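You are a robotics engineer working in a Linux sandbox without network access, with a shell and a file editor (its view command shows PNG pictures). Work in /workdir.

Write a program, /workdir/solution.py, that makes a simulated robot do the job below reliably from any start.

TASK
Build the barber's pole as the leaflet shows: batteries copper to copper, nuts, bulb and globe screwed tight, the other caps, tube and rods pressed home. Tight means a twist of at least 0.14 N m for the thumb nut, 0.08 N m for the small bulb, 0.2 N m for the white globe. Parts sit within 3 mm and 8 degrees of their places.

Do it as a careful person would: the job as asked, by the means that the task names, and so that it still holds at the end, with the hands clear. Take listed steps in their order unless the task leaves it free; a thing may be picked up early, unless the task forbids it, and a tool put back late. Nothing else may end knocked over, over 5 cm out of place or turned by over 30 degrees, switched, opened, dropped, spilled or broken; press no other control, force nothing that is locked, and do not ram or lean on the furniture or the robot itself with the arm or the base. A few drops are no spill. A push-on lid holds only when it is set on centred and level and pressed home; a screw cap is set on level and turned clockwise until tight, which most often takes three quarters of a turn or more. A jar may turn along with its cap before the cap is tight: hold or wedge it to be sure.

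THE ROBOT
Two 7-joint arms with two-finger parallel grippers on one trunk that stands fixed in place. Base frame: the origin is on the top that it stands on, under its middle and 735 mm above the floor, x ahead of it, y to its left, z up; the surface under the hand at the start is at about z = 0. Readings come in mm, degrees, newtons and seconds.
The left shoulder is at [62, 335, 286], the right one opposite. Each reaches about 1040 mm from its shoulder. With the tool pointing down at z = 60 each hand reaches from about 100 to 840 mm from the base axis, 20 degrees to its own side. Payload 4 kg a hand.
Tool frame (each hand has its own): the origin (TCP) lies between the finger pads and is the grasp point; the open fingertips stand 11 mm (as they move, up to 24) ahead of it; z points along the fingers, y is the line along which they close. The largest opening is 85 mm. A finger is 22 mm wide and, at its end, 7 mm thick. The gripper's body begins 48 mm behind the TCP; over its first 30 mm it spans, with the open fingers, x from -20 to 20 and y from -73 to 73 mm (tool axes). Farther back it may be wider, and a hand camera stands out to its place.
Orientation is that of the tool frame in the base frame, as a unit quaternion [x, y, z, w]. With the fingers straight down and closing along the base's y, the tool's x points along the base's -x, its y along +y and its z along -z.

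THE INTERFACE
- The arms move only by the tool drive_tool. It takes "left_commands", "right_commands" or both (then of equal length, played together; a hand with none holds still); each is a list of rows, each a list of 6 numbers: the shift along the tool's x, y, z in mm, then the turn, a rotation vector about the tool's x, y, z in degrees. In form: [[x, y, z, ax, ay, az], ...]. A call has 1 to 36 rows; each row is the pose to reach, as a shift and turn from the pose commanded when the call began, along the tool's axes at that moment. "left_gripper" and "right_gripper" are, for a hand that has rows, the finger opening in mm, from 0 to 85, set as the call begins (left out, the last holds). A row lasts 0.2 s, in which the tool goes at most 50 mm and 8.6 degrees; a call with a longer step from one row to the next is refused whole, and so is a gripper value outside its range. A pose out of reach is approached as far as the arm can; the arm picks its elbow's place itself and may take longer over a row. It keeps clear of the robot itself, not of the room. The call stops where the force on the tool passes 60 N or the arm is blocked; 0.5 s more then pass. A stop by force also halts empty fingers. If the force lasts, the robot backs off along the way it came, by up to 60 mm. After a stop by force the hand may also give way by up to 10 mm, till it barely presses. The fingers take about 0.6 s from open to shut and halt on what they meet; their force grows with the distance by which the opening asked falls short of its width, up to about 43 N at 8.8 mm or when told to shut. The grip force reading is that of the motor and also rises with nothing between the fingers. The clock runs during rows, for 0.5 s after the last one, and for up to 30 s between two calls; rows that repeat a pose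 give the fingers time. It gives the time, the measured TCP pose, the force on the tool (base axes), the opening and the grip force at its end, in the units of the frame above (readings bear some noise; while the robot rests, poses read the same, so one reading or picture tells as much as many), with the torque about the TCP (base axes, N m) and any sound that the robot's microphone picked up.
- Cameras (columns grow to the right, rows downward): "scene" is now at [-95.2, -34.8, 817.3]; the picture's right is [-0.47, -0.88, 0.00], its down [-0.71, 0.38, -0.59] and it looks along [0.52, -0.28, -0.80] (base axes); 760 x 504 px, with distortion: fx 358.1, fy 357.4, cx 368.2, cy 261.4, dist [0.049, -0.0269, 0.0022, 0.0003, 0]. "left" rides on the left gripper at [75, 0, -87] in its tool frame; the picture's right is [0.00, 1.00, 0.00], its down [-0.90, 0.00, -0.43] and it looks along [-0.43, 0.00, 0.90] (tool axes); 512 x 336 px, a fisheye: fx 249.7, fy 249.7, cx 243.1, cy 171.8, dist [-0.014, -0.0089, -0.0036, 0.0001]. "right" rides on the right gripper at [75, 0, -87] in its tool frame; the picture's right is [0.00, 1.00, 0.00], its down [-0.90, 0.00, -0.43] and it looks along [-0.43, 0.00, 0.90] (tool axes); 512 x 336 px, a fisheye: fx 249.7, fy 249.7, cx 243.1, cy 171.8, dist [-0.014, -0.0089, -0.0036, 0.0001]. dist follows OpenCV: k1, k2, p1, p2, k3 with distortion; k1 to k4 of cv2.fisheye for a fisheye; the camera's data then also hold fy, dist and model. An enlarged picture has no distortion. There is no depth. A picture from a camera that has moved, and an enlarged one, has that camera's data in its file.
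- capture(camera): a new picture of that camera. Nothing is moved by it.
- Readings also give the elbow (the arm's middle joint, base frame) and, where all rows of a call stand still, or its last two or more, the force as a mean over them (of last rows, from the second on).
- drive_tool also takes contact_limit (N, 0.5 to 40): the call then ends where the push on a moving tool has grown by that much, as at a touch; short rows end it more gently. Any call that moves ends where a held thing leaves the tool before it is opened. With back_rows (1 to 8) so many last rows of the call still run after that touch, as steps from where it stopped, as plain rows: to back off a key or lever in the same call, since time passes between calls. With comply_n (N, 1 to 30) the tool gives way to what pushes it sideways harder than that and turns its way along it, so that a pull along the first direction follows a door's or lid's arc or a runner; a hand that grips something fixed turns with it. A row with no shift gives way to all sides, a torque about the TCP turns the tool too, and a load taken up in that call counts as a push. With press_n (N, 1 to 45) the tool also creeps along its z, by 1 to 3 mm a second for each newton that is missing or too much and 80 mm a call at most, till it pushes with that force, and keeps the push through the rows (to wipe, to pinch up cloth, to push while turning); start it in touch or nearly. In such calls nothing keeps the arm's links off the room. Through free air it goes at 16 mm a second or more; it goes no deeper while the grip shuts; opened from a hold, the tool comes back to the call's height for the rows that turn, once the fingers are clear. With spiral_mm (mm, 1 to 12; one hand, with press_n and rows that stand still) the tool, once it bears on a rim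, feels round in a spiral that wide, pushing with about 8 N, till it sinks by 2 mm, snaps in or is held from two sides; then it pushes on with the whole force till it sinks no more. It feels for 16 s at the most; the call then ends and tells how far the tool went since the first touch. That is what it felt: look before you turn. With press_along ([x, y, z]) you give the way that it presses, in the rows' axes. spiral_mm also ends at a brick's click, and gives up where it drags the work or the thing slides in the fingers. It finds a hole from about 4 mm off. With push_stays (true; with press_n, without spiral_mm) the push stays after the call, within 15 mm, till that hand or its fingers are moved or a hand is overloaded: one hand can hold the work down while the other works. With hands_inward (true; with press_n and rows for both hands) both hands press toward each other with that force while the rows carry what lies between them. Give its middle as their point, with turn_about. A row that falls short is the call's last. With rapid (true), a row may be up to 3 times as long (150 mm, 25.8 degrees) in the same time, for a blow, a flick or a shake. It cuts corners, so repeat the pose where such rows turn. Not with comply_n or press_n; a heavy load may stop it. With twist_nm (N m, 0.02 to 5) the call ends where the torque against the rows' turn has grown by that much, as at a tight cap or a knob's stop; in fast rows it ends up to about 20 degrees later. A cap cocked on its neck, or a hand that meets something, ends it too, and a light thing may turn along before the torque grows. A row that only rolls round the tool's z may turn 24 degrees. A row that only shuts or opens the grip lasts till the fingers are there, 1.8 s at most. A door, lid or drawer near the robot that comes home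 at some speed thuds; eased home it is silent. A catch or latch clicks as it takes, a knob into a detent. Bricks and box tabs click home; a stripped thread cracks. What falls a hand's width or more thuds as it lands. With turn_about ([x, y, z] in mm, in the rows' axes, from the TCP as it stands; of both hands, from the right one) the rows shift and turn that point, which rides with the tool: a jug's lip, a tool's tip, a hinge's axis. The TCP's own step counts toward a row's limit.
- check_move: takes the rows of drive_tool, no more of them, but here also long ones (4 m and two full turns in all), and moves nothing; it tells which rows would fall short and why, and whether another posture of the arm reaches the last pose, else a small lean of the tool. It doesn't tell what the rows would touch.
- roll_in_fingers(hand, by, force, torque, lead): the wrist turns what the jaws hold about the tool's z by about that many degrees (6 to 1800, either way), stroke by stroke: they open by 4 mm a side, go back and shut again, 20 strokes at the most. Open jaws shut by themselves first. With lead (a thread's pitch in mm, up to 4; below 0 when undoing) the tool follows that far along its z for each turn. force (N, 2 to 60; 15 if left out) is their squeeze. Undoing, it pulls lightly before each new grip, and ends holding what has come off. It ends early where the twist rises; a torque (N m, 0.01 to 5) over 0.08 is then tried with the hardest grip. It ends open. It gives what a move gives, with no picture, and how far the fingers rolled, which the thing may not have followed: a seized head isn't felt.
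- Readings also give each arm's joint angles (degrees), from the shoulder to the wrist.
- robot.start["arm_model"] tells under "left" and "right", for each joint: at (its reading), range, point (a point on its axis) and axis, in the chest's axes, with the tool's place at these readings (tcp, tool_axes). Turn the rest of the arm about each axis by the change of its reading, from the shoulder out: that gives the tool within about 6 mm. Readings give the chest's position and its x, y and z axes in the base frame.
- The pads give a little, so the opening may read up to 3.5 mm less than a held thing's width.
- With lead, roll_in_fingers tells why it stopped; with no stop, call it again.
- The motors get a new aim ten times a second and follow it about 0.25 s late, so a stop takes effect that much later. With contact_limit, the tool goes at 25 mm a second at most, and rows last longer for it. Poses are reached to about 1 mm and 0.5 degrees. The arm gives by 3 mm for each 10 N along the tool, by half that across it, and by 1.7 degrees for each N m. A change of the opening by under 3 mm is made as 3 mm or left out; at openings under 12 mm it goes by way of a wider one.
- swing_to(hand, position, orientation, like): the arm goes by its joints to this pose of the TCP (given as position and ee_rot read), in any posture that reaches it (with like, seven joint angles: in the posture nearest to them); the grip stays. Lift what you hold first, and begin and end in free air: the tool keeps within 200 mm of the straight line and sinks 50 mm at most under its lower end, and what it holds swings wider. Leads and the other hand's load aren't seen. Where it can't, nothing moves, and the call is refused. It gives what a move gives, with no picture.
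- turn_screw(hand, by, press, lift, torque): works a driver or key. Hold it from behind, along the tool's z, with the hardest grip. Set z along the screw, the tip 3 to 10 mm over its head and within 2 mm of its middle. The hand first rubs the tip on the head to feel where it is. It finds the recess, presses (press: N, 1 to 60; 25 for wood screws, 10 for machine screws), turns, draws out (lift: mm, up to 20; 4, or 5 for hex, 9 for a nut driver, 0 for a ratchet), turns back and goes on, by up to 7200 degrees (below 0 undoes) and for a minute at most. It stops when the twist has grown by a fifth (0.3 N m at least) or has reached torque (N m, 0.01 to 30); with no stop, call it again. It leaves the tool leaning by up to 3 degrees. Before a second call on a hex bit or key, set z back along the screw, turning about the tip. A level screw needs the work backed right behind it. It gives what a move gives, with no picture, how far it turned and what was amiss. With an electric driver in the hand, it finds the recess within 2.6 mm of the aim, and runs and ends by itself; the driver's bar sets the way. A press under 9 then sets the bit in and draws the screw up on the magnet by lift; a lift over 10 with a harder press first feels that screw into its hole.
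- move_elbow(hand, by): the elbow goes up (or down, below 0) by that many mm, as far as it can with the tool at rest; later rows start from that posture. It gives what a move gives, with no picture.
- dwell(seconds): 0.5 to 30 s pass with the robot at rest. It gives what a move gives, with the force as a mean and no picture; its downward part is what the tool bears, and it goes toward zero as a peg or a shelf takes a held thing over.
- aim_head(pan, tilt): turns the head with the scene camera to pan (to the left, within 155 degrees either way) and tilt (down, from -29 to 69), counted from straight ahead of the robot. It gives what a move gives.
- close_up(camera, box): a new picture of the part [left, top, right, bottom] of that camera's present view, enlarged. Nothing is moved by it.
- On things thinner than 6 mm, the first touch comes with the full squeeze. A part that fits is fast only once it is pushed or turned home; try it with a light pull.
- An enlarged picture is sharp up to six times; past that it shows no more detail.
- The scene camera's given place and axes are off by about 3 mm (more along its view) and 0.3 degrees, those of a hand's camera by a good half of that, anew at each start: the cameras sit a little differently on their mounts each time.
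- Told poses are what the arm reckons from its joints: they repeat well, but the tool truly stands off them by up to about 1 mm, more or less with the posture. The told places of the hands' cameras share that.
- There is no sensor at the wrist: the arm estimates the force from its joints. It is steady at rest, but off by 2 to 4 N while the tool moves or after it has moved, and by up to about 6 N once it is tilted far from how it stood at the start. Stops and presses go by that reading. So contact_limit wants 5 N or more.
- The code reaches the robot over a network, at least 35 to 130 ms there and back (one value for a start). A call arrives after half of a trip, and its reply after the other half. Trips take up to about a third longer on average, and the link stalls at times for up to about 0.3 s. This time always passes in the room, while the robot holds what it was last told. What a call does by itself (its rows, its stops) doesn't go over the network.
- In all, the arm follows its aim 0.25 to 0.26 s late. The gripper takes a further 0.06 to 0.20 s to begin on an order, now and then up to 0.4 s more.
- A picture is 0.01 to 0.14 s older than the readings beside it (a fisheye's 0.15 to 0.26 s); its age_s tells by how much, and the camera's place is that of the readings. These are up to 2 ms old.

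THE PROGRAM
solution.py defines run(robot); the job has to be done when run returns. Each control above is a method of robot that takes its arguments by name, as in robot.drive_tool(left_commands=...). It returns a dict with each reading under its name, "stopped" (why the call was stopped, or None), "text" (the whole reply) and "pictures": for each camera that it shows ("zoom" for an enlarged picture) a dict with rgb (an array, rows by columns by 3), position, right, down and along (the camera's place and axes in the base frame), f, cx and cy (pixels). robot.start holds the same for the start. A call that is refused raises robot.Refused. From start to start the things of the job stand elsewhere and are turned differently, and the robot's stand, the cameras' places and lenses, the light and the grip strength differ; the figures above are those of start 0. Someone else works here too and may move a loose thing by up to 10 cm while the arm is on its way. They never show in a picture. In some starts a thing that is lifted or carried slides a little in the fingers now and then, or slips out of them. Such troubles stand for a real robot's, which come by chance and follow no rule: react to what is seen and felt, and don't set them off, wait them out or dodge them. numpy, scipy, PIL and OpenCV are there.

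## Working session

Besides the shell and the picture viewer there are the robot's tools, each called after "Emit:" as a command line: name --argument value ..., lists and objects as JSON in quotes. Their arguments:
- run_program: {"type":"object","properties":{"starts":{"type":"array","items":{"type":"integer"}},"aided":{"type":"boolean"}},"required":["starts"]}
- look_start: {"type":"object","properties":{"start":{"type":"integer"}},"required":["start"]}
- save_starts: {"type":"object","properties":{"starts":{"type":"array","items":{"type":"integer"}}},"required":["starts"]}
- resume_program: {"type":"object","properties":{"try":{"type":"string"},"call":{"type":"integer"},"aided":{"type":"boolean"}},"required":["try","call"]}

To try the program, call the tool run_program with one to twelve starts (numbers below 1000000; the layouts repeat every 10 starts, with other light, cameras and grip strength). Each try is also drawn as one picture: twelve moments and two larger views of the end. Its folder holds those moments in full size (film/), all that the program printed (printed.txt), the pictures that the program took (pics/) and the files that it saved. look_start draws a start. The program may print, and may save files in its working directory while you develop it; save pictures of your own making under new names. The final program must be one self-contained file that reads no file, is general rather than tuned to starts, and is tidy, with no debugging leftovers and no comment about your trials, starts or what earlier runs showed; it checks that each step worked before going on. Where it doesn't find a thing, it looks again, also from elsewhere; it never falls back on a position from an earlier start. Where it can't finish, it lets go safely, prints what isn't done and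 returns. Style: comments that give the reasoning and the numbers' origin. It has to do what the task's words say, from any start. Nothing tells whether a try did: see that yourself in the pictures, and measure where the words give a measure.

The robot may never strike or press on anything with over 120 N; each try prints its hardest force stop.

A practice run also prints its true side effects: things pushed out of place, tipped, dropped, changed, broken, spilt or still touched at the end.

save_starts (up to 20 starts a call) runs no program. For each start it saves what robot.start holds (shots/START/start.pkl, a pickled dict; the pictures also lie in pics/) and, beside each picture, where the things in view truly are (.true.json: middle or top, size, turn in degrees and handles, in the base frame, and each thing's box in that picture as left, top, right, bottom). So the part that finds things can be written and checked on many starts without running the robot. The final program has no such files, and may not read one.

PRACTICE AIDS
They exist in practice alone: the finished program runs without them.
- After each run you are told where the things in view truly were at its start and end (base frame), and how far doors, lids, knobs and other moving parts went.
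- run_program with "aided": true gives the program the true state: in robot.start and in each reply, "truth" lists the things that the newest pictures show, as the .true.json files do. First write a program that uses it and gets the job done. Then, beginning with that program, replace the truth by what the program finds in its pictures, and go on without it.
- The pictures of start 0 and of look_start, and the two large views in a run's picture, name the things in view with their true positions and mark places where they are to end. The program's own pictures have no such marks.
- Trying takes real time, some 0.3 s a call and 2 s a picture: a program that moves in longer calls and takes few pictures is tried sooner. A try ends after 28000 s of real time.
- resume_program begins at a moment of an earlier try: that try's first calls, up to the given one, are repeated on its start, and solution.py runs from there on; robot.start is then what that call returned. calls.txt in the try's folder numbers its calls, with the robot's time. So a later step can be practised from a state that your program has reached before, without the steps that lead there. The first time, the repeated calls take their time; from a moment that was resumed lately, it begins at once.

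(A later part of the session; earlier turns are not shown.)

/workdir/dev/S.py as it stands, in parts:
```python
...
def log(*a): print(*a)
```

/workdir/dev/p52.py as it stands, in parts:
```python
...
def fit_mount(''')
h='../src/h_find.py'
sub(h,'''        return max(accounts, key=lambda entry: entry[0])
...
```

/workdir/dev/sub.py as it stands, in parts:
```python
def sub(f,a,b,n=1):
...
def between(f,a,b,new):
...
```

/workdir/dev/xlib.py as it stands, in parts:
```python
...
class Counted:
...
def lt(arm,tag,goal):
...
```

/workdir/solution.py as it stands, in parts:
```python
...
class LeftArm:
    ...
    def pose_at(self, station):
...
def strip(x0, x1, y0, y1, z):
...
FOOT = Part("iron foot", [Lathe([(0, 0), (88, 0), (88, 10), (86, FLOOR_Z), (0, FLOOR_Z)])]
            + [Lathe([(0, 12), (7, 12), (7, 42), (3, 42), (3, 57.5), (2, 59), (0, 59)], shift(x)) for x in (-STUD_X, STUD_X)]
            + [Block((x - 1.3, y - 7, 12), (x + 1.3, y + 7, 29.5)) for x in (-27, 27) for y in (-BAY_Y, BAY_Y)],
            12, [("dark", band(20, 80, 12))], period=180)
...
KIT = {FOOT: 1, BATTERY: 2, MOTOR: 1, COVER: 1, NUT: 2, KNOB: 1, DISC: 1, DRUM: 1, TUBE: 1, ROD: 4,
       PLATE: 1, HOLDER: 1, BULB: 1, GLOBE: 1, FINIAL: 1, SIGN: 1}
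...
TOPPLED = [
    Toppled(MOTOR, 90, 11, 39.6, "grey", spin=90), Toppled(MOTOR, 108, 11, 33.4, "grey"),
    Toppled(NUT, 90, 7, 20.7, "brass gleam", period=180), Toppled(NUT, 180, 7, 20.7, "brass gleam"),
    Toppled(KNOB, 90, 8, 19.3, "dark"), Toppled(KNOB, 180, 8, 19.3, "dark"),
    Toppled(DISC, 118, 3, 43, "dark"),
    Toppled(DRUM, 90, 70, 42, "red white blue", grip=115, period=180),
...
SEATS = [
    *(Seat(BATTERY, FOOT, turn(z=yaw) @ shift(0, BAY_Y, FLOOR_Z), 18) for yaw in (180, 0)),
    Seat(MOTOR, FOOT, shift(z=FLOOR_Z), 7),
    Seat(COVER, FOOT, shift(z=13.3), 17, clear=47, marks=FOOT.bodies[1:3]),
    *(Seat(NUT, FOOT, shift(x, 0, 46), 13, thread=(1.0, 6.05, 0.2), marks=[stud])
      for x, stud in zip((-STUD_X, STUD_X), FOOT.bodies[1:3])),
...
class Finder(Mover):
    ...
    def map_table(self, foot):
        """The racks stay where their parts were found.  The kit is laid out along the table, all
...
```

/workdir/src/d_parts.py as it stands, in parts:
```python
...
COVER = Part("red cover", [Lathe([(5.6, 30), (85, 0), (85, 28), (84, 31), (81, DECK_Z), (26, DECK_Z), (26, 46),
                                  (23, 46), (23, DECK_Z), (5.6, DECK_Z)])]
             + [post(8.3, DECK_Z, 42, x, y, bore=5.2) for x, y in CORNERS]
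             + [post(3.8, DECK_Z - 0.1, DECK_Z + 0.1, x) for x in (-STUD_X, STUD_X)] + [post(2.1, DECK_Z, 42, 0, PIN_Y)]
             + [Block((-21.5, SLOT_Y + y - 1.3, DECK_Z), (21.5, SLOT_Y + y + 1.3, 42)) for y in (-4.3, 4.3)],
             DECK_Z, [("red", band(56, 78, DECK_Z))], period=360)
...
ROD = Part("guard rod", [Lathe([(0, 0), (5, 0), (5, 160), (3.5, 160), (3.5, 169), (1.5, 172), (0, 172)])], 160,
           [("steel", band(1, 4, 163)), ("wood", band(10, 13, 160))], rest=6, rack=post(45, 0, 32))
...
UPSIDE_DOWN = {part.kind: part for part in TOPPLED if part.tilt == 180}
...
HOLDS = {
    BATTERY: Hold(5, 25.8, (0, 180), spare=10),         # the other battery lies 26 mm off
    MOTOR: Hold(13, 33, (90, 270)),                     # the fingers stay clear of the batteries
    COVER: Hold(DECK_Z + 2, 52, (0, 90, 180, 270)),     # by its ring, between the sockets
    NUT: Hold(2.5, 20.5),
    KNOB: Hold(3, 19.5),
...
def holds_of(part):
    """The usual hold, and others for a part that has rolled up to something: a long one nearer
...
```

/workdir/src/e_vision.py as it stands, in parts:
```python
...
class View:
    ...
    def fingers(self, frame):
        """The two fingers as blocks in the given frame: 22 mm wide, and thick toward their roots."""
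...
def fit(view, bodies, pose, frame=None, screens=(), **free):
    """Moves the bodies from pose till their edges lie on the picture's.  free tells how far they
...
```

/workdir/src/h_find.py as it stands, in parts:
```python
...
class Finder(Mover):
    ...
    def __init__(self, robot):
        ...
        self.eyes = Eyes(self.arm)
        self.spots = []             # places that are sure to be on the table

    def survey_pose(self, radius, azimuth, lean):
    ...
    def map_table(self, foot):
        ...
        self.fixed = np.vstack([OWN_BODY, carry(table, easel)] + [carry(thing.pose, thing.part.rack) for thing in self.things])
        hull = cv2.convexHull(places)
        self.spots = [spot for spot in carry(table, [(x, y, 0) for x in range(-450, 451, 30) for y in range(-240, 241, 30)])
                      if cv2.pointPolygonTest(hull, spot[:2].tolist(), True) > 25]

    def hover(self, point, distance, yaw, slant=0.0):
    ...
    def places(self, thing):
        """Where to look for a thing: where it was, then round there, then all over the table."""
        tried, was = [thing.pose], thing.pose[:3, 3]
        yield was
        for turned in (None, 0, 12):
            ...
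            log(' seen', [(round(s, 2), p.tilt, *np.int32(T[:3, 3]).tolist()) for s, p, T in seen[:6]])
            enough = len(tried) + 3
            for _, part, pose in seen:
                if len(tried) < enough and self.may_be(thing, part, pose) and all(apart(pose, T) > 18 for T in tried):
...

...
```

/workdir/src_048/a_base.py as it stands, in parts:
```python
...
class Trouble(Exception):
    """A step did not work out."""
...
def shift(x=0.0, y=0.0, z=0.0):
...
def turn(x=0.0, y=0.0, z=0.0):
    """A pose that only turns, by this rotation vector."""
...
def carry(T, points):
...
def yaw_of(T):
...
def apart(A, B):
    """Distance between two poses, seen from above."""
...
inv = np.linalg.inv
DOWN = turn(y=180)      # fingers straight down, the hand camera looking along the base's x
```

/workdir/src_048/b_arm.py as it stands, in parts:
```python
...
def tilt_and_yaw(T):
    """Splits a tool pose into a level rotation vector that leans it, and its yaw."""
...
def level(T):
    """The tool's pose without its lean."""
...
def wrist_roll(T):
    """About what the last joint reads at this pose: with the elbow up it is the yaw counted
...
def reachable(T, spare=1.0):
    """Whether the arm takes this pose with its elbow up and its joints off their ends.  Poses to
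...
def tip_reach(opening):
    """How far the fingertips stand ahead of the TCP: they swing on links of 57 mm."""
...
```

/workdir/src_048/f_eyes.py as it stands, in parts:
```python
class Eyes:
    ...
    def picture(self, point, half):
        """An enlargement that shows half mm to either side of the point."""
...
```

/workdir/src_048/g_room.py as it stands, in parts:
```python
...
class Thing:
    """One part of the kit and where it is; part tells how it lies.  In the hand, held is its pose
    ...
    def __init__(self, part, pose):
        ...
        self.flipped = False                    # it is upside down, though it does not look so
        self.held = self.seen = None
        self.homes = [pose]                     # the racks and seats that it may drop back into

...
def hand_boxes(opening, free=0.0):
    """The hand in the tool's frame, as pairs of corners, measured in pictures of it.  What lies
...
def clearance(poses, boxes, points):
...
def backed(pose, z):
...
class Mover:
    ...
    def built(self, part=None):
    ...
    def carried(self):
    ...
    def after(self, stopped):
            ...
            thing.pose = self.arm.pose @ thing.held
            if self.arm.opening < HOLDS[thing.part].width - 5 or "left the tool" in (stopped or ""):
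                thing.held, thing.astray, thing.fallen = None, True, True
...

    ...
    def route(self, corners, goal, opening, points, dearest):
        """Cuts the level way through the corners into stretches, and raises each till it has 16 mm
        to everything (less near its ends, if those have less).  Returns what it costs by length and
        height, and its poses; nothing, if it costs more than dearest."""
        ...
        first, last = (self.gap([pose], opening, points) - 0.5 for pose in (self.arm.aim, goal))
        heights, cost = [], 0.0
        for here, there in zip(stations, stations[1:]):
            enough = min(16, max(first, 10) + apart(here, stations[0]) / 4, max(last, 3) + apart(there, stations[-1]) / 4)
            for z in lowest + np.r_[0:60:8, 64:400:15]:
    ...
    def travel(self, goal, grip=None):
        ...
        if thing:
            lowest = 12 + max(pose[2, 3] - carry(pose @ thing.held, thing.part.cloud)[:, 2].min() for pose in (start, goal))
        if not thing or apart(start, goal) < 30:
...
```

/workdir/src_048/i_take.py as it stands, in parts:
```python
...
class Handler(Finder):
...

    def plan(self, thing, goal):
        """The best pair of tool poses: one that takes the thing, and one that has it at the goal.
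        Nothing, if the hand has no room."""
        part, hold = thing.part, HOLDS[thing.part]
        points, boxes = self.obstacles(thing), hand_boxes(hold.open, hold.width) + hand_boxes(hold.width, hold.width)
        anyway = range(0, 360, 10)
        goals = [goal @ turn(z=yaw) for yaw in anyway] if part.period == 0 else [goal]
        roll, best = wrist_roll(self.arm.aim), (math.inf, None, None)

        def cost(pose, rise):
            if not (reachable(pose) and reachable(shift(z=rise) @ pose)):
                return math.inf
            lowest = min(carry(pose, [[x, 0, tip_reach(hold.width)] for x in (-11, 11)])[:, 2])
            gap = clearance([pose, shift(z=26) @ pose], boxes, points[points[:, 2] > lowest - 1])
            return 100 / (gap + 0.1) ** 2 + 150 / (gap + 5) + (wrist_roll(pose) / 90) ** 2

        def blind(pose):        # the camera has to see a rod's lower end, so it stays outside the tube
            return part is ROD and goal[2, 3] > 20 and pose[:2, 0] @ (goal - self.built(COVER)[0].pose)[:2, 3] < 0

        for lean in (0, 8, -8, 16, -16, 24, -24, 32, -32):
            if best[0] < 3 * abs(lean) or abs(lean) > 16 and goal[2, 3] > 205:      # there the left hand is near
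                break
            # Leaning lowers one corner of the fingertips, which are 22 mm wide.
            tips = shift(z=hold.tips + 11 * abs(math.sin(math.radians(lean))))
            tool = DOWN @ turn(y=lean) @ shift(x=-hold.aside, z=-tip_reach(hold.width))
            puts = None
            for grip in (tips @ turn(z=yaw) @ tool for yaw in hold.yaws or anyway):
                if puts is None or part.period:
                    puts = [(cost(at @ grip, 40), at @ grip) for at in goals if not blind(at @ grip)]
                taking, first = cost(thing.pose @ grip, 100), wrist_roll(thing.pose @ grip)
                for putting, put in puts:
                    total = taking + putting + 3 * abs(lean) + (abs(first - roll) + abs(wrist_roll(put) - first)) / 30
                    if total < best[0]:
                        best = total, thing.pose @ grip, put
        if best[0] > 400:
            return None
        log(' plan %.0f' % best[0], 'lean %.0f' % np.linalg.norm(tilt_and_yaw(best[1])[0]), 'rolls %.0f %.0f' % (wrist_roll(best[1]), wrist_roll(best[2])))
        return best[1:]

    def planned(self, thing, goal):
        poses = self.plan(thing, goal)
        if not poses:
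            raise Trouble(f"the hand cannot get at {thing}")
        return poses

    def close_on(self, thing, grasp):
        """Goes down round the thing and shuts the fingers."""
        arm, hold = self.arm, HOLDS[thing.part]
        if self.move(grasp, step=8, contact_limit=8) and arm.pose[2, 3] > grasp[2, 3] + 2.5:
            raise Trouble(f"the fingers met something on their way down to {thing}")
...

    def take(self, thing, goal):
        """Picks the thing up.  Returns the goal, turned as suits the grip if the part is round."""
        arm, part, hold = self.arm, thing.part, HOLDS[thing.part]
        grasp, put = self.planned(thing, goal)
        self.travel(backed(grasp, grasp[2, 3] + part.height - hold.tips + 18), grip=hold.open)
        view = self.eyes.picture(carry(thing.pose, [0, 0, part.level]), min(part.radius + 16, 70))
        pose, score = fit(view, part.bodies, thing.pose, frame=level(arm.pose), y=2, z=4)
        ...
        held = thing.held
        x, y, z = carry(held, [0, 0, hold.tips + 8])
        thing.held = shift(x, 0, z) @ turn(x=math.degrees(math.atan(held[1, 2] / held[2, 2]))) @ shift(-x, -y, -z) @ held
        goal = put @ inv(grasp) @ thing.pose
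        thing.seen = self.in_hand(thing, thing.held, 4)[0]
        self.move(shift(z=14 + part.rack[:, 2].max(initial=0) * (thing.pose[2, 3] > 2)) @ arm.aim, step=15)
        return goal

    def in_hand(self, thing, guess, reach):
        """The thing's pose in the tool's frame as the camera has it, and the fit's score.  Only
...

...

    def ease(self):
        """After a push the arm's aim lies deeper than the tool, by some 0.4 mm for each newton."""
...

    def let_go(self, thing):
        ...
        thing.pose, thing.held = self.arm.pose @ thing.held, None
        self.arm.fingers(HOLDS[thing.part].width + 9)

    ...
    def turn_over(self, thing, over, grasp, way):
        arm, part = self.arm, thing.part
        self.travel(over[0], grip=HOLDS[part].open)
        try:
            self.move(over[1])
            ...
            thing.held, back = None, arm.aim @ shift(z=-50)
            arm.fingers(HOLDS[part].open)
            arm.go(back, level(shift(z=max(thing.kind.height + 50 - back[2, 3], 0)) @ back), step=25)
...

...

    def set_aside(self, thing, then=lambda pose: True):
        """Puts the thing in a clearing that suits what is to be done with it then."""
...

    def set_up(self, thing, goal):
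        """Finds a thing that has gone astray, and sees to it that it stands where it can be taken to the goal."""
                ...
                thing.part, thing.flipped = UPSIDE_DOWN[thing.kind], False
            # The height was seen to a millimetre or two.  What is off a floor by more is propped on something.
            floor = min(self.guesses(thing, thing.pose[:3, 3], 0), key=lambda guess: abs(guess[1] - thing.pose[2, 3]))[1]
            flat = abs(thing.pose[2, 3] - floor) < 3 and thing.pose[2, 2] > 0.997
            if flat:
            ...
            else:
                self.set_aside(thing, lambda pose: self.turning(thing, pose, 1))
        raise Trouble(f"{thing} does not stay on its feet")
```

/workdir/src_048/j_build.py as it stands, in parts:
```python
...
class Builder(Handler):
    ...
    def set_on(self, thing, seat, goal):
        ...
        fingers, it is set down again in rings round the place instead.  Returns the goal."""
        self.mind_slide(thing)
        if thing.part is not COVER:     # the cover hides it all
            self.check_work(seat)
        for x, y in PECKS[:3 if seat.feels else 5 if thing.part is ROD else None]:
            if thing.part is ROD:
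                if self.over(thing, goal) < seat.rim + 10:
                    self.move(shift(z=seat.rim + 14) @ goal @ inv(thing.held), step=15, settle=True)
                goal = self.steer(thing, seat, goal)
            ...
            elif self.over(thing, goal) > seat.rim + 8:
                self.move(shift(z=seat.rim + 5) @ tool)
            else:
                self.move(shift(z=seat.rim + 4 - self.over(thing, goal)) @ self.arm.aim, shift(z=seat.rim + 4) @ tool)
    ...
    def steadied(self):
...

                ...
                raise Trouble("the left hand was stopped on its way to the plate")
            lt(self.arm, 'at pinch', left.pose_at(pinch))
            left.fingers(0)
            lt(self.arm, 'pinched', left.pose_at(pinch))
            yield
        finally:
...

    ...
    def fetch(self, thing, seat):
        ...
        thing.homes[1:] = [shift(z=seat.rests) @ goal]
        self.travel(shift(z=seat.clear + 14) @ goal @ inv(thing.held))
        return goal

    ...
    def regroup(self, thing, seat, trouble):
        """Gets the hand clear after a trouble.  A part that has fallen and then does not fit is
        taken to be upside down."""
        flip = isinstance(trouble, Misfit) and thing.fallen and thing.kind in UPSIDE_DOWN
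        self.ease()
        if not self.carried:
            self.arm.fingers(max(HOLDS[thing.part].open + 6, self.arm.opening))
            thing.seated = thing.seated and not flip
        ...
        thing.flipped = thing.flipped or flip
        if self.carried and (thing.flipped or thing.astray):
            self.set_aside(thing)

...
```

```bash
cd /workdir/dev; cat sub.py; cat S.py | head -60; cat > /tmp/ed1.py <<'EOF'
from sub import *
f='../src/i_take.py'
between(f,'    def plan(self, thing, goal):','    def planned(self','''    def plan(self, thing, goal):
        """The best hold on the thing and its tool poses: one that takes the thing, and one that has
        it at the goal.  Nothing, if the hand has no room."""
        best = math.inf, None
        for hold in holds_of(thing.part):
            if best[0] > 60:        # what a gap of 2 mm costs
                best = min(best, self.grips(thing, hold, goal), key=lambda entry: entry[0])
        if best[0] < 400: log(' plan %.0f' % best[0], 'along', best[1].along, 'w', best[1].width, 'lean %.0f' % np.linalg.norm(tilt_and_yaw(best[2])[0]), 'rolls %.0f %.0f' % (wrist_roll(best[2]), wrist_roll(best[3])))
        return best[1:] if best[0] < 400 else None

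    def grips(self, thing, hold, goal):
        """Tries the tool's yaws and leans with this hold.  Narrow gaps cost most, then leaning, then
        rolling the wrist.  Returns the least cost, the hold and the two tool poses."""
        part = thing.part
        points, boxes = self.obstacles(thing), hand_boxes(hold.open, hold.width) + hand_boxes(hold.width, hold.width)
        anyway = range(0, 360, 10)
        goals = [goal @ turn(z=yaw) for yaw in anyway] if part.period == 0 else [goal]
        roll, best = wrist_roll(self.arm.aim), (math.inf, None)

        def cost(pose, rise):
            if not (reachable(pose) and reachable(shift(z=rise) @ pose)):
                return math.inf
            lowest = min(carry(pose, [[x, 0, tip_reach(hold.width)] for x in (-11, 11)])[:, 2])
            gap = clearance([pose, shift(z=26) @ pose], boxes, points[points[:, 2] > lowest - 1])
            return 100 / (gap + 0.1) ** 2 + 150 / (gap + 5) + (wrist_roll(pose) / 90) ** 2

        def blind(pose):        # the camera has to see a rod's lower end, so it stays outside the tube
            return part is ROD and goal[2, 3] > 20 and pose[:2, 0] @ (goal - self.built(COVER)[0].pose)[:2, 3] < 0

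        for lean in (0, 8, -8, 16, -16, 24, -24, 32, -32):
            if best[0] < 3 * abs(lean) or abs(lean) > 16 and goal[2, 3] > 205:      # there the left hand is near
                break
            # Leaning lowers one corner of the fingertips, which are 22 mm wide.
            tips = shift(hold.along, 0, hold.tips + 11 * abs(math.sin(math.radians(lean))))
            tool = DOWN @ turn(y=lean) @ shift(x=-hold.aside, z=-tip_reach(hold.width))
            puts = None
            for grip in (tips @ turn(z=yaw) @ tool for yaw in hold.yaws or anyway):
                if puts is None or part.period:
                    puts = [(cost(at @ grip, 40), at @ grip) for at in goals if not blind(at @ grip)]
                taking, first = cost(thing.pose @ grip, 100), wrist_roll(thing.pose @ grip)
                for putting, put in puts:
                    total = taking + putting + 3 * abs(lean) + (abs(first - roll) + abs(wrist_roll(put) - first)) / 30
                    if total < best[0]:
                        best = total, hold, thing.pose @ grip, put
        return best

''')
sub(f,'''        poses = self.plan(thing, goal)
        if not poses:
            raise Trouble(f"the hand cannot get at {thing}")
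        return poses
''','''        plan = self.plan(thing, goal)
        if not plan:
            raise Trouble(f"the hand cannot get at {thing}")
        thing.hold = plan[0]
        return plan[1:]
''')
sub(f,'arm, hold = self.arm, HOLDS[thing.part]\n        if self.move(grasp','arm, hold = self.arm, thing.hold\n        if self.move(grasp')
sub(f,'''        arm, part, hold = self.arm, thing.part, HOLDS[thing.part]
        grasp, put = self.planned(thing, goal)
''','''        grasp, put = self.planned(thing, goal)
        arm, part, hold = self.arm, thing.part, thing.hold
''')
sub(f,'x, y, z = carry(held, [0, 0, hold.tips + 8])','x, y, z = carry(held, [hold.along, 0, hold.tips + 8])')
sub(f,'''        thing.seen = self.in_hand(thing, thing.held, 4)[0]
        self.move(shift(z=14 + part.rack''','''        thing.seen = self.in_hand(thing, thing.held, 4)[0]
        self.move(shift(z=part.room + part.rack''')
between(f,'    def in_hand(self','    def ease(self)','''    def in_hand(self, thing, guess, *reaches):
        """The thing's pose in the tool's frame as the camera has it, and the fit's score.  Only
        sideways and up or down is it free: the camera cannot tell its distance as finely.  Each
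        wider reach has to fit better by 0.05, as it has more chances to fit."""
        tool, part = self.arm.pose, thing.part
        middle = carry(tool @ guess, [thing.hold.along, 0, 160 if part is ROD else thing.hold.tips + 8])
        view = self.eyes.picture(middle, min(part.radius + 16, 70) + reaches[-1] - 4)
        fits = [fit(view, part.top, tool @ guess, frame=level(tool), y=1.5, z=reach) for reach in reaches]
        pose, score = fits[np.argmax([score - 0.05 * k for k, (_, score) in enumerate(fits)])]
        log(' in hand', '#%d' % self.arm.robot.n, [(round(s, 2), (inv(tool) @ T - thing.held)[:3, 3].round(1).tolist()) for T, s in fits], 'w', self.arm.opening)
        return inv(tool) @ pose, score

    def mind_slide(self, thing):
        """Compares the thing in the hand with how it looked when taken, which cancels the errors of
        shape and camera; a change under 2 mm is noise."""
        seen, score = self.in_hand(thing, thing.seen, 4, thing.part.room - 3)
        x, _, z = (seen - thing.seen)[:3, 3]
        if score > 0.35 and math.hypot(x, z) > 2:
            log(' SLID', round(x, 1), round(z, 1))
            thing.held, thing.seen = shift(x, 0, z) @ thing.held, seen

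''')
sub(f,'self.arm.fingers(HOLDS[thing.part].width + 9)','self.arm.fingers(thing.hold.width + 9)')
sub(f,'''        arm, part = self.arm, thing.part
        self.travel(over[0], grip=HOLDS[part].open)
''','''        arm, part, thing.hold = self.arm, thing.part, HOLDS[thing.part]
        self.travel(over[0], grip=thing.hold.open)
''')
sub(f,'arm.fingers(HOLDS[part].open)','arm.fingers(thing.hold.open)')
between(f,'    def set_aside(self','    def set_up(self','''    def set_aside(self, thing, *wishes):
        """Puts the thing in the nearest clearing that meets the first wish, or else the next."""
        for wish in wishes or [lambda pose: True]:
            for pose in filter(wish, self.clearings(thing)):
                if reachable(pose @ inv(thing.held)) if self.carried else self.plan(thing, pose):
                    goal = pose if self.carried else self.take(thing, pose)
                    log(' aside to', goal[:2, 3].round(), round(yaw_of(goal)))
                    self.travel(shift(z=thing.part.room) @ goal @ inv(thing.held))
                    self.set_down(thing, thing.part.room)
                    self.move(backed(self.arm.aim, thing.part.height + 45))
                    thing.pose, thing.astray = goal, True
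                    return
        raise Trouble(f"there is no room on the table for {thing}")

''')
sub(f,'flat = abs(thing.pose[2, 3] - floor) < 3 and','flat = thing.pose[2, 3] < floor + 3 and')
sub(f,'What is off a floor by more is propped','What is over a floor by more is propped')
sub(f,'self.set_aside(thing, lambda pose: self.turning(thing, pose, 1))','self.set_aside(thing, lambda pose: self.turning(thing, pose, 1), lambda pose: self.turning(thing, pose, 0.3))')

f='../src/g_room.py'
sub(f,'self.held = self.seen = None','self.hold, self.held, self.seen = HOLDS.get(part), None, None')
sub(f,'HOLDS[thing.part].width - 5','thing.hold.width - 5')
sub(f,'''raises each till it has 16 mm
        to everything (less near its ends, if those have less).''','''raises each till it has 16 mm
        to everything (more for a long part; less near its ends, if those have less).''')
sub(f,'''        heights, cost = [], 0.0
''','''        heights, cost, room = [], 0.0, self.carried.part.room if self.carried else 14
''')
sub(f,'enough = min(16, max(first, 10) + apart','enough = min(room + 2, max(first, room - 4) + apart')
sub(f,'lowest = 12 + max(pose','lowest = thing.part.room - 2 + max(pose')

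f='../src/j_build.py'
sub(f,'self.travel(shift(z=seat.clear + 14) @ goal @ inv(thing.held))','self.travel(shift(z=seat.clear + thing.part.room) @ goal @ inv(thing.held))')
sub(f,'''        self.mind_slide(thing)
        if thing.part is not COVER:     # the cover hides it all
            self.check_work(seat)
        for x, y in PECKS[:3 if seat.feels else 5 if thing.part is ROD else None]:
''','''        if thing.part is not COVER:     # the cover hides it all
            self.check_work(seat)
        for count, (x, y) in enumerate(PECKS[:3 if seat.feels else 5 if thing.part is ROD else None]):
            if count < 2:
                self.mind_slide(thing)
''')
sub(f,'''                self.move(shift(z=seat.rim + 5) @ tool)
''','''                self.move(shift(z=seat.rim + 5) @ tool, step=5, contact_limit=8)
''')
sub(f,'''        taken to be upside down."""
        flip = isinstance(trouble, Misfit) and thing.fallen and thing.kind in UPSIDE_DOWN
''','''        taken to be upside down; any other may have shifted in the fingers, and is taken anew."""
        misfit = isinstance(trouble, Misfit)
        flip = misfit and thing.fallen and thing.kind in UPSIDE_DOWN
''')
sub(f,'max(HOLDS[thing.part].open + 6, self.arm.opening)','max(thing.hold.open + 6, self.arm.opening)')
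sub(f,'''        if self.carried and (thing.flipped or thing.astray):
''','''        if self.carried and (thing.flipped or thing.astray or misfit and thing.kind is not ROD):
''')
EOF
PYTHONPATH=. python /tmp/ed1.py; grep -n "HOLDS\[" ../src/*.py; time python t41.py
```

```text
def sub(f,a,b,n=1):
    f=f if '/' in f else '/workdir/src/'+f
    s=open(f).read(); assert s.count(a)>=1,(f,a); open(f,'w').write(s.replace(a,b) if n==0 else s.replace(a,b,n))
def between(f,a,b,new):
    f=f if '/' in f else '/workdir/src/'+f
    s=open(f).read(); i=s.index(a); j=len(s) if b is None else s.index(b,i+1); open(f,'w').write(s[:i]+new+s[j:])
import glob,sys,pickle,json,time,os
sys.path.insert(0,'/workdir/dev')
for _f in sorted(glob.glob('/workdir/src/[a-y]_*.py')): exec(compile(open(_f).read(),_f,'exec'))
from PIL import Image
from meas import tile
TN={'iron pole foot':FOOT,'gear motor':MOTOR,'round battery':BATTERY,'red pole cover':COVER,'striped drum':DRUM,'open sign':SIGN,'thumb nut':NUT,'ribbed switch cap':KNOB,'drive disc':DISC,'clear tube':TUBE,'guard rod':ROD}
def truth(s):
    return [(TN[t['name']],np.array(t['centre']),t['yaw']) for t in json.load(open(f'/workdir/shots/{s%10}/pics/000_scene.true.json'))['things']]
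def zl(f,mount=np.eye(4)):
    return View(pickle.load(open(f,'rb'))['pictures']['zoom'],mount)
def draw(view,bodies,pose,im=None,S=1,screens=()):
    if im is None: im=cv2.resize(view.rgb,None,fx=S,fy=S,interpolation=cv2.INTER_CUBIC)
    P,D=seen_edges(bodies,carry(inv(pose),view.eye),max(3*view.pixel(pose[:3,3]),.8),list(screens)+view.fingers(pose))
    for u in view.project(carry(pose,P)): cv2.circle(im,(int(((u[0]+.5)*S-.5)*16),int(((u[1]+.5)*S-.5)*16)),10,(0,255,0),-1,cv2.LINE_AA,4)
    return im
def pv(f,mount=np.eye(4),opening=85):
    f=f[:-4] if f.endswith('.png') else f
    j=json.load(open(f+'.json')); j['rgb']=np.array(Image.open(f+'.png').convert('RGB'))
    C=shift(*j['position']); C[:3,:3]=Rotation.from_matrix(np.c_[j['right'],j['down'],j['along']]).as_matrix()
    return View(j,C@inv(CAMERA),CAMERA@mount,opening)
def bycall(run,n):
    d=f'/workdir/runs/{run}'; ks=[int(l.split()[0]) for l in open(d+'/calls.txt') if l.split()[-1:]==['close_up'] or ' close_up' in l]
    fs=sorted(glob.glob(d+'/pics/*_zoom.png'),key=lambda f:int(os.path.basename(f).split('_')[0])); k=min(range(len(ks)),key=lambda i:(ks[i]<n,abs(ks[i]-n)))
    return fs[k]
def mount_of(run):
    import re
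    l=[l for l in open(glob.glob(f'/workdir/runs/{run}/**/log.txt',recursive=True)[0]) if l.startswith('mount')][0]
    v=[float(x) for x in re.findall(r'-?\d+\.?\d*',l)]; return moving(*v[:6])
def V(run,n,opening=50): return pv(bycall(run,n),mount_of(run),opening)
def sheet(items,cols,out,w=400):
    ims=[]
    for it in items:
        im,lab=(np.array(Image.open(bycall(*it)).convert('RGB')),'%s #%d'%it) if isinstance(it[0],str) else it
        im=cv2.resize(im,(w,int(w*im.shape[0]/im.shape[1])),interpolation=cv2.INTER_AREA); cv2.putText(im,lab,(4,14),0,.45,(255,255,0),1); ims.append(im)
    tile(ims,cols,out)
def log(*a): print(*a)
../src/d_parts.py:156:HOLDS.update({part: Hold(max(part.axis - 9, 1), part.width, None if part.round else (0, 180), HOLDS[part.kind].squeeze)
../src/d_parts.py:163:    hold, (low, high) = HOLDS[part], (corner[0] for corner in part.box)
../src/i_take.py:134:        part, hold = thing.part, HOLDS[thing.part]
../src/i_take.py:155:        arm, part, thing.hold = self.arm, thing.part, HOLDS[thing.part]
../src/j_build.py:24:        arm, grip = self.arm, HOLDS[ROD].tips + 12
../src/j_build.py:129:        hold, points = HOLDS[thing.part], self.obstacles(thing)
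../src/j_build.py:141:        hold = HOLDS[thing.part]
../src/j_build.py:147:        arm, hold = self.arm, HOLDS[NUT]
../src/j_build.py:220:        arm, hold, bulb = self.arm, HOLDS[thing.part], thing.part is BULB
77 thumb nut (586, -160) 0.3s 0.79 t0 673 -192 y0 | 0.54 t90 586 -159 y99 | 0.48 t90 581 -160 y98 | 0.39 t90 672 -188 y144
102 bulb (449, -32) 0.4s 0.45 t90 449 -33 y98 | 0.37 t0 452 -29 y0 | 0.37 t0 452 -38 y0
177 switch cap (480, -21) 0.2s 0.76 t90 479 -20 y143 | 0.56 t0 478 -21 y0 | 0.37 t90 477 -24 y138 | 0.36 t0 482 -15 y0 | 0.34 t0 482 -24 y0
305 drive disc (461, 3) 0.4s 0.78 t0 460 3 y0
342 clear tube (603, -377) 0.5s 0.74 t90 603 -377 y23 | 0.31 t90 655 -183 y135
366 brass finial (433, -57) 0.3s 0.46 t0 437 -69 y0 | 0.42 t0 576 -162 y0 | 0.35 t83 433 -58 y115 | 0.35 t83 435 -65 y-75 | 0.30 t0 587 -158 y0
80 guard rod (580, -168) 0.8s 0.48 t90 575 -168 y61 | 0.35 t90 723 -169 y-45 | 0.34 t90 686 -132 y-45 | 0.33 t90 794 -239 y135
106 sign (618, -247) 0.5s 0.59 t90 620 -244 y40 | 0.30 t0 609 -137 y61
169 striped drum (561, -275) 0.5s 0.71 t90 560 -277 y15 | 0.36 t90 488 -543 y137 | 0.32 t90 512 -290 y15
192 lamp holder (490, -84) 0.5s 0.55 t0 549 -118 y0 | 0.55 t90 490 -84 y78 | 0.54 t0 550 -119 y0 | 0.36 t90 488 -95 y-103 | 0.34 t90 556 -117 y-56 | 0.31 t0 491 -93 y0
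251 motor (545, -155) 0.8s 0.69 t0 545 -154 y10 | 0.33 t108 552 -153 y8
271 guard rod (509, -165) 0.8s 0.67 t90 576 -167 y61 | 0.58 t90 364 -404 y137 | 0.56 t90 511 -164 y-96 | 0.33 t90 603 -117 y-119
289 guard rod (189, -183) 0.8s 0.57 t90 252 -379 y-134 | 0.48 t90 193 -177 y-132 | 0.47 t90 221 -411 y46 | 0.42 t90 369 -410 y137 | 0.38 t90 321 -366 y-43 | 0.37 t90 505 -164 y-96
307 guard rod (307, -286) 0.8s 0.51 t90 227 -389 y-141 | 0.47 t90 193 -181 y-134 | 0.46 t90 347 -394 y-43 | 0.37 t90 385 -429 y137 | 0.36 t90 182 -422 y37 | 0.33 t0 304 -284 y0 | 0.31 t90 141 -454 y38
real	0m4.447s
user	0m7.976s
sys	0m0.295s
```

```bash
cd /workdir/dev; cat > /tmp/ed2.py <<'EOF'
from sub import *
f='../src/h_find.py'
sub(f,'''        self.spots = []             # places that are sure to be on the table
''','''        self.hull, self.spots = None, []        # the outline of the kit, and places that are sure to be on the table
''')
sub(f,'''        hull = cv2.convexHull(places)
        self.spots = [spot for spot in carry(table, [(x, y, 0) for x in range(-450, 451, 30) for y in range(-240, 241, 30)])
                      if cv2.pointPolygonTest(hull, spot[:2].tolist(), True) > 25]
''','''        self.hull = cv2.convexHull(places)
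        self.spots = [spot for spot in carry(table, [(x, y, 0) for x in range(-450, 451, 30) for y in range(-240, 241, 30)])
                      if self.outside(spot) < -25]

    def outside(self, point):
        """How far the point lies outside the kit as it was laid out."""
        return -cv2.pointPolygonTest(self.hull, point[:2].tolist(), True)
''')
sub(f,'''        """Where to look for a thing: where it was, then round there, then all over the table."""
        tried, was = [thing.pose], thing.pose[:3, 3]
''','''        """Where to look for a thing: where it was, then round there, then all over the table.  Near
        places come first, and those far outside the kit last: the table's edge looks like a rod."""
        def doubt(sighting):
            score, _, pose = sighting
            return apart(pose, tried[0]) / 2000 + max(self.outside(pose[:3, 3]) - 40, 0) / 125 - score

        tried, was = [thing.pose], thing.pose[:3, 3]
''')
sub(f,'''            enough = len(tried) + 3
            for _, part, pose in seen:''','''            enough = len(tried) + 4
            for _, part, pose in sorted(seen, key=doubt):''')
EOF
PYTHONPATH=. python /tmp/ed2.py; (python fake.py 0 1 2 3 4 > /tmp/f1.txt 2>&1 & python fake.py 5 6 7 8 9 > /tmp/f2.txt 2>&1; wait); cat /tmp/f1.txt /tmp/f2.txt | cut -c1-400
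```

```text
0 cpu 22 sim 1169 calls 448 {'3': 6, '4': 6, '5': 6, '9': 0, '10': 4, '11': 8, '12': 8, '13': 8, '16': 7, '17': 0, '19': 0, 'mend': 5, 'mend unreach': 1}
    rolls -140 140 | rolls -140 140 | plan 42 along 0.0 w 58.8 lean 8 rolls -21 -14 | plan 44 along 0.0 w 58.8 lean 8 rolls -21 -14 | plan 73 along 0.0 w 10 lean 8 rolls -95 -144 | plan 70 along 0.0 w 10 lean 8 rolls -117 -144 | steady [-71. 343. 208. -43.] [-74. 319. 208. -43.] | steady [-71. 343. 208. -43.] [-74. 319. 208. -43.] | steady [-71. 343. 208. -43.] [-74. 319. 208. -43.] | steady [-71.
1 cpu 24 sim 1171 calls 446 {'3': 6, '4': 6, '5': 6, '9': 0, '10': 1, '11': 8, '12': 8, '13': 8, '16': 7, '17': 0, '19': 0, 'mend': 5, 'mend unreach': 1}
    rolls -140 140 | rolls -140 140 | plan 32 along 0.0 w 16 lean 8 rolls 63 62 | plan 32 along 0.0 w 16 lean 8 rolls 63 62 | plan 90 along 0.0 w 58.8 lean 24 rolls 19 15 | plan 93 along 0.0 w 58.8 lean 24 rolls -0 0 | plan 53 along 0.0 w 10 lean 0 rolls -91 -144 | plan 50 along 0.0 w 10 lean 0 rolls -101 -144 | steady [-76. 354. 208. -40.] [-79. 332. 208. -40.] | steady [-76. 354. 208. -40.] [-79
2 cpu 26 sim 1182 calls 450 {'3': 6, '4': 6, '5': 6, '9': 0, '12': 8, '13': 8, '16': 7, '17': 0, '19': 0, 'mend': 5, 'mend unreach': 1}
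    rolls -140 140 | rolls -140 140 | plan 55 along 0.0 w 16 lean 16 rolls 34 34 | plan 55 along 0.0 w 16 lean 16 rolls 34 34 | plan 60 along 0.0 w 10 lean 8 rolls 40 138 | plan 63 along 0.0 w 10 lean 8 rolls 40 138 | plan 52 along 0.0 w 10 lean 8 rolls -51 -87 | plan 47 along 0.0 w 10 lean 8 rolls -51 -87 | steady [-75. 305. 208. -40.] [-78. 283. 208. -40.] | steady [-75. 305. 208. -40.] [-78. 28
3 cpu 21 sim 1170 calls 446 {'3': 6, '4': 6, '5': 6, '9': 0, '10': 4, '11': 8, '12': 8, '13': 8, '16': 7, '17': 0, '19': 0, 'mend': 5, 'mend unreach': 1}
    rolls -140 140 | rolls -140 140 | plan 41 along 0.0 w 58.8 lean 8 rolls 62 57 | plan 43 along 0.0 w 58.8 lean 8 rolls 62 57 | steady [-77. 297. 208. -41.] [-80. 275. 208. -41.] | steady [-77. 297. 208. -41.] [-80. 275. 208. -41.] | steady [-77. 297. 208. -41.] [-80. 275. 208. -41.] | steady [-77. 297. 208. -41.] [-80. 275. 208. -41.] | plan 111 along 0.0 w 60 lean 32 rolls 2 23 | plan 111 alon
4 cpu 22 sim 1181 calls 447 {'3': 6, '4': 6, '5': 6, '9': 0, '10': 1, '11': 8, '12': 8, '13': 8, '16': 7, '17': 0, '19': 0, 'mend': 5, 'mend unreach': 1}
    rolls -140 140 | rolls -140 140 | plan 40 along 0.0 w 58.8 lean 8 rolls -34 -36 | plan 43 along 0.0 w 58.8 lean 8 rolls -61 -55 | plan 55 along 0.0 w 10 lean 0 rolls 69 136 | plan 52 along 0.0 w 10 lean 0 rolls 69 136 | steady [-78. 301. 208. -39.] [-82. 281. 208. -39.] | steady [-78. 301. 208. -39.] [-82. 281. 208. -39.] | steady [-78. 301. 208. -39.] [-82. 281. 208. -39.] | steady [-78. 301.
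5 cpu 24 sim 1169 calls 447 {'1': 0, '3': 6, '4': 6, '5': 6, '9': 0, '10': 7, '12': 8, '13': 8, '16': 7, '17': 0, '19': 0, 'mend': 5, 'mend unreach': 1}
    plan 58 along 0.0 w 25.8 lean 8 rolls -28 129 | plan 53 along 0.0 w 25.8 lean 8 rolls -28 129 | plan 68 along 0.0 w 25.8 lean 16 rolls -33 -63 | plan 62 along 0.0 w 25.8 lean 16 rolls -33 -63 | rolls -140 140 | rolls -140 140 | plan 41 along 0.0 w 58.8 lean 8 rolls -54 -48 | plan 43 along 0.0 w 58.8 lean 8 rolls -54 -48 | plan 62 along 0.0 w 10 lean 8 rolls 50 139 | plan 62 along 0.0 w 10 lean
6 cpu 23 sim 1187 calls 450 {'3': 6, '4': 6, '5': 6, '9': 0, '10': 4, '11': 8, '12': 8, '13': 8, '16': 7, '17': 0, '19': 0, 'mend': 5, 'mend unreach': 1}
    rolls -140 140 | rolls -140 140 | steady [-80. 297. 208. -36.] [-84. 278. 208. -36.] | steady [-80. 297. 208. -36.] [-84. 278. 208. -36.] | steady [-80. 297. 208. -36.] [-84. 278. 208. -36.] | steady [-80. 297. 208. -36.] [-84. 278. 208. -36.] | plan 112 along 0.0 w 60 lean 32 rolls -11 23 | plan 112 along 0.0 w 60 lean 32 rolls -11 23
7 cpu 23 sim 1180 calls 456 {'3': 6, '4': 6, '5': 6, '9': 0, '10': 8, '11': 8, '12': 8, '13': 8, '16': 7, '17': 0, '19': 0, 'mend': 5, 'mend unreach': 1}
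    rolls -140 140 | rolls -140 140 | plan 64 along 0.0 w 58.8 lean 16 rolls 37 41 | plan 67 along 0.0 w 58.8 lean 16 rolls 58 57 | steady [-86. 279. 207. -36.] [-91. 262. 207. -36.] | steady [-86. 279. 207. -36.] [-91. 262. 207. -36.] | steady [-86. 279. 207. -36.] [-91. 262. 207. -36.] | steady [-86. 279. 207. -36.] [-91. 262. 207. -36.] | plan 113 along 0.0 w 60 lean 32 rolls -36 15 | plan 112 
8 cpu 23 sim 1175 calls 447 {'3': 6, '4': 6, '5': 6, '9': 0, '10': 7, '13': 8, '16': 7, '17': 0, '19': 0, 'mend': 5, 'mend unreach': 1}
    rolls -140 140 | rolls -140 140 | plan 59 along 0.0 w 10 lean 8 rolls -27 136 | plan 60 along 0.0 w 10 lean 8 rolls -27 136 | plan 52 along 0.0 w 10 lean 8 rolls -36 -82 | plan 49 along 0.0 w 10 lean 8 rolls -36 -82 | plan 44 along 0.0 w 10 lean 8 rolls -54 -11 | plan 44 along 0.0 w 10 lean 8 rolls -54 -11 | steady [-68. 298. 208. -42.] [-70. 274. 208. -42.] | steady [-68. 298. 208. -42.] [-70
9 cpu 23 sim 1180 calls 449 {'3': 6, '4': 6, '5': 6, '9': 0, '10': 7, '13': 8, '16': 7, '17': 0, '19': 0, 'mend': 5, 'mend unreach': 1}
    rolls -140 140 | rolls -140 140 | plan 32 along 0.0 w 16 lean 8 rolls 43 40 | plan 31 along 0.0 w 16 lean 8 rolls 43 40 | plan 61 along 0.0 w 10 lean 8 rolls -30 138 | plan 62 along 0.0 w 10 lean 8 rolls -30 138 | plan 52 along 0.0 w 10 lean 8 rolls -39 -78 | plan 48 along 0.0 w 10 lean 8 rolls -39 -78 | plan 44 along 0.0 w 10 lean 8 rolls -57 -9 | plan 45 along 0.0 w 10 lean 8 rolls -57 -9 | 
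```

```bash
cd /workdir/dev; grep -n "^==\|TIGHT\|UNREACH" /tmp/fake1.log | awk '/==/{h=$0; next} {if(h) print h; h=""; print}' | cut -c1-150 | head -70; echo; grep -n "^==\|TIGHT\|UNREACH" /tmp/fake5.log | awk '/==/{h=$0; next} {if(h) print h; h=""; print}' | cut -c1-150 | head -8
```

```text
176:== 9 the clear tube #167 t501
189:    TIGHT 0.0 [ 448. -247.  209.] w 68 False ['clear tube', 'striped drum']
191:== 10 the guard rod #180 t542
208:    TIGHT 1.1 [ 387. -253.  218.] w 19 False ['clear tube']
316:== 17 the white globe #325 t882
334:    TIGHT 0.0 [ 434. -247.  280.] w 69 False ['bulb']
352:== 19 the sign #387 t1039
366:    TIGHT 0.3 [ 486. -185.   97.] w 69 False ['sign']
369:    UNREACH [ 543. -117.  240.] roll 30 span 714
370:    UNREACH [ 550. -109.  255.] roll 29 span 727
371:    UNREACH [ 541. -116.  255.] roll 33 span 710

57:== 1 the battery #36 t93
70:    TIGHT 0.0 [ 442. -233.   62.] w 35 False ['battery']
177:== 9 the clear tube #166 t499
190:    TIGHT 0.0 [ 485. -217.  208.] w 68 False ['striped drum']
316:== 17 the white globe #325 t879
334:    TIGHT 0.0 [ 482. -213.  280.] w 69 False ['bulb']
352:== 19 the sign #387 t1035
366:    TIGHT 0.3 [ 541. -158.   97.] w 69 False ['sign']
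```

```bash
cd /workdir; cat >> dev/xlib.py <<'EOF'
PARTLIST=list(KIT)+TOPPLED
def dump_state(b,k):
    r=lambda T: None if T is None else np.round(T,5).tolist()
    d=dict(step=k,call=b.arm.robot.n,mount=r(b.eyes.mount),off=np.mean(b.eyes.offsets,axis=0).tolist(),loose=b.arm.loose,aim=r(b.arm.aim),
           things=[dict(kind=PARTLIST.index(t.kind),part=PARTLIST.index(t.part),pose=r(t.pose),homes=[r(h) for h in t.homes],f=[t.seated,t.built,t.astray,t.fallen,t.flipped]) for t in b.things])
    open('state.txt','a').write(json.dumps(d)+'\n')
def load_state(robot,text):
    d=json.loads(text); b=Builder(Counted(robot)); b.arm.robot.n=d['call']; b.eyes.mount=np.array(d['mount']); b.eyes.offsets=[np.array(d['off'])]*50; b.arm.loose=d['loose']
    def ortho(T):
        T=np.array(T); T[:3,:3]=Rotation.from_matrix(T[:3,:3]).as_matrix(); return T
    b.eyes.mount=ortho(b.eyes.mount)
    for e in d['things']: b.things.append(Thing(PARTLIST[e['kind']],ortho(e['homes'][0])))
    b.map_table(next(t for t in b.things if t.kind is FOOT))
    for t,e in zip(b.things,d['things']):
        t.part=PARTLIST[e['part']]; t.pose=ortho(e['pose']); t.homes=[ortho(h) for h in e['homes']]; t.seated,t.built,t.astray,t.fallen,t.flipped=e['f']
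    return b,d['step']
def finish(b,k,last=20):
    try:
        for k in range(k,last):
            dump_state(b,k); b.step(SEATS[k])
        dump_state(b,last); log('DONE',b.arm.now['clock'],'loose',b.arm.loose)
    except Trouble as x:
        print('GAVE UP',x); log('GAVE UP',x)
    b.withdraw()
EOF
cat > x/full.py <<'EOF'
def run(robot):
    b=Builder(Counted(robot))
    b.get_ready()
    finish(b,0)
EOF
cat > dev/res.sh <<'EOF'
#!/bin/bash
# res.sh run step [last] -> solution.py that goes on from that step; prints the call number
cd /workdir; f=$(find runs/$1 -name state.txt|head -1)
python - "$f" $2 ${3:-20} <<'P'
import sys,json
l=[l for l in open(sys.argv[1]) if json.loads(l)['step']==int(sys.argv[2])][0].strip()
open('/workdir/x/res.py','w').write("STATE=%r\ndef run(robot):\n    b,k=load_state(robot,STATE)\n    finish(b,k,%s)\n"%(l,sys.argv[3])); print('call',json.loads(l)['call'])
P
dev/mk.sh x/res.py
EOF
chmod +x dev/res.sh
sed -i 's/^    def __init__(self, part, pose):\n//' src/g_room.py
python - <<'EOF'
s=open('/workdir/src/j_build.py').read()
a='''            lt(self.arm, 'at pinch', left.pose_at(pinch))
            left.fingers(0)
'''
assert a in s
s=s.replace(a,'''            lt(self.arm, 'at pinch', left.pose_at(pinch))
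            if not 2 < left.fingers(0) < 9:
                raise Trouble("the left hand did not get hold of the plate")
''')
open('/workdir/src/j_build.py','w').write(s)
EOF
grep -h "L pinched" runs/04*/log.txt runs/04*/*/log.txt 2>/dev/null | cut -c1-140 | head; dev/mk.sh x/full.py
```

```text
  L pinched #11 off [-0.   1.   0.1] [-0.2  0.   0. ] F 4 -0 -1 T -0.10 -0.20 -0.11 w 4.8 j 63 57 -16 122 -31 -97 -78  
  L pinched #68 off [-0.1  1.  -0.7] [-0.1 -0.  -0.1] F 2 2 0 T -0.22 -0.08 -0.23 w 4.8 j 62 58 -17 122 -31 -97 -77 snap 
  L pinched #17 off [-0.1  0.8  0.6] [-0.2  0.   0.1] F 3 1 1 T -0.26 -0.07 -0.21 w 4.8 j 63 57 -16 122 -31 -97 -78  
  L pinched #103 off [-0.6  0.9 -0.3] [-0.2  0.  -0.1] F 2 1 1 T -0.11 -0.14 -0.11 w 4.8 j 62 57 -16 123 -30 -97 -78  
2103 solution.py
```

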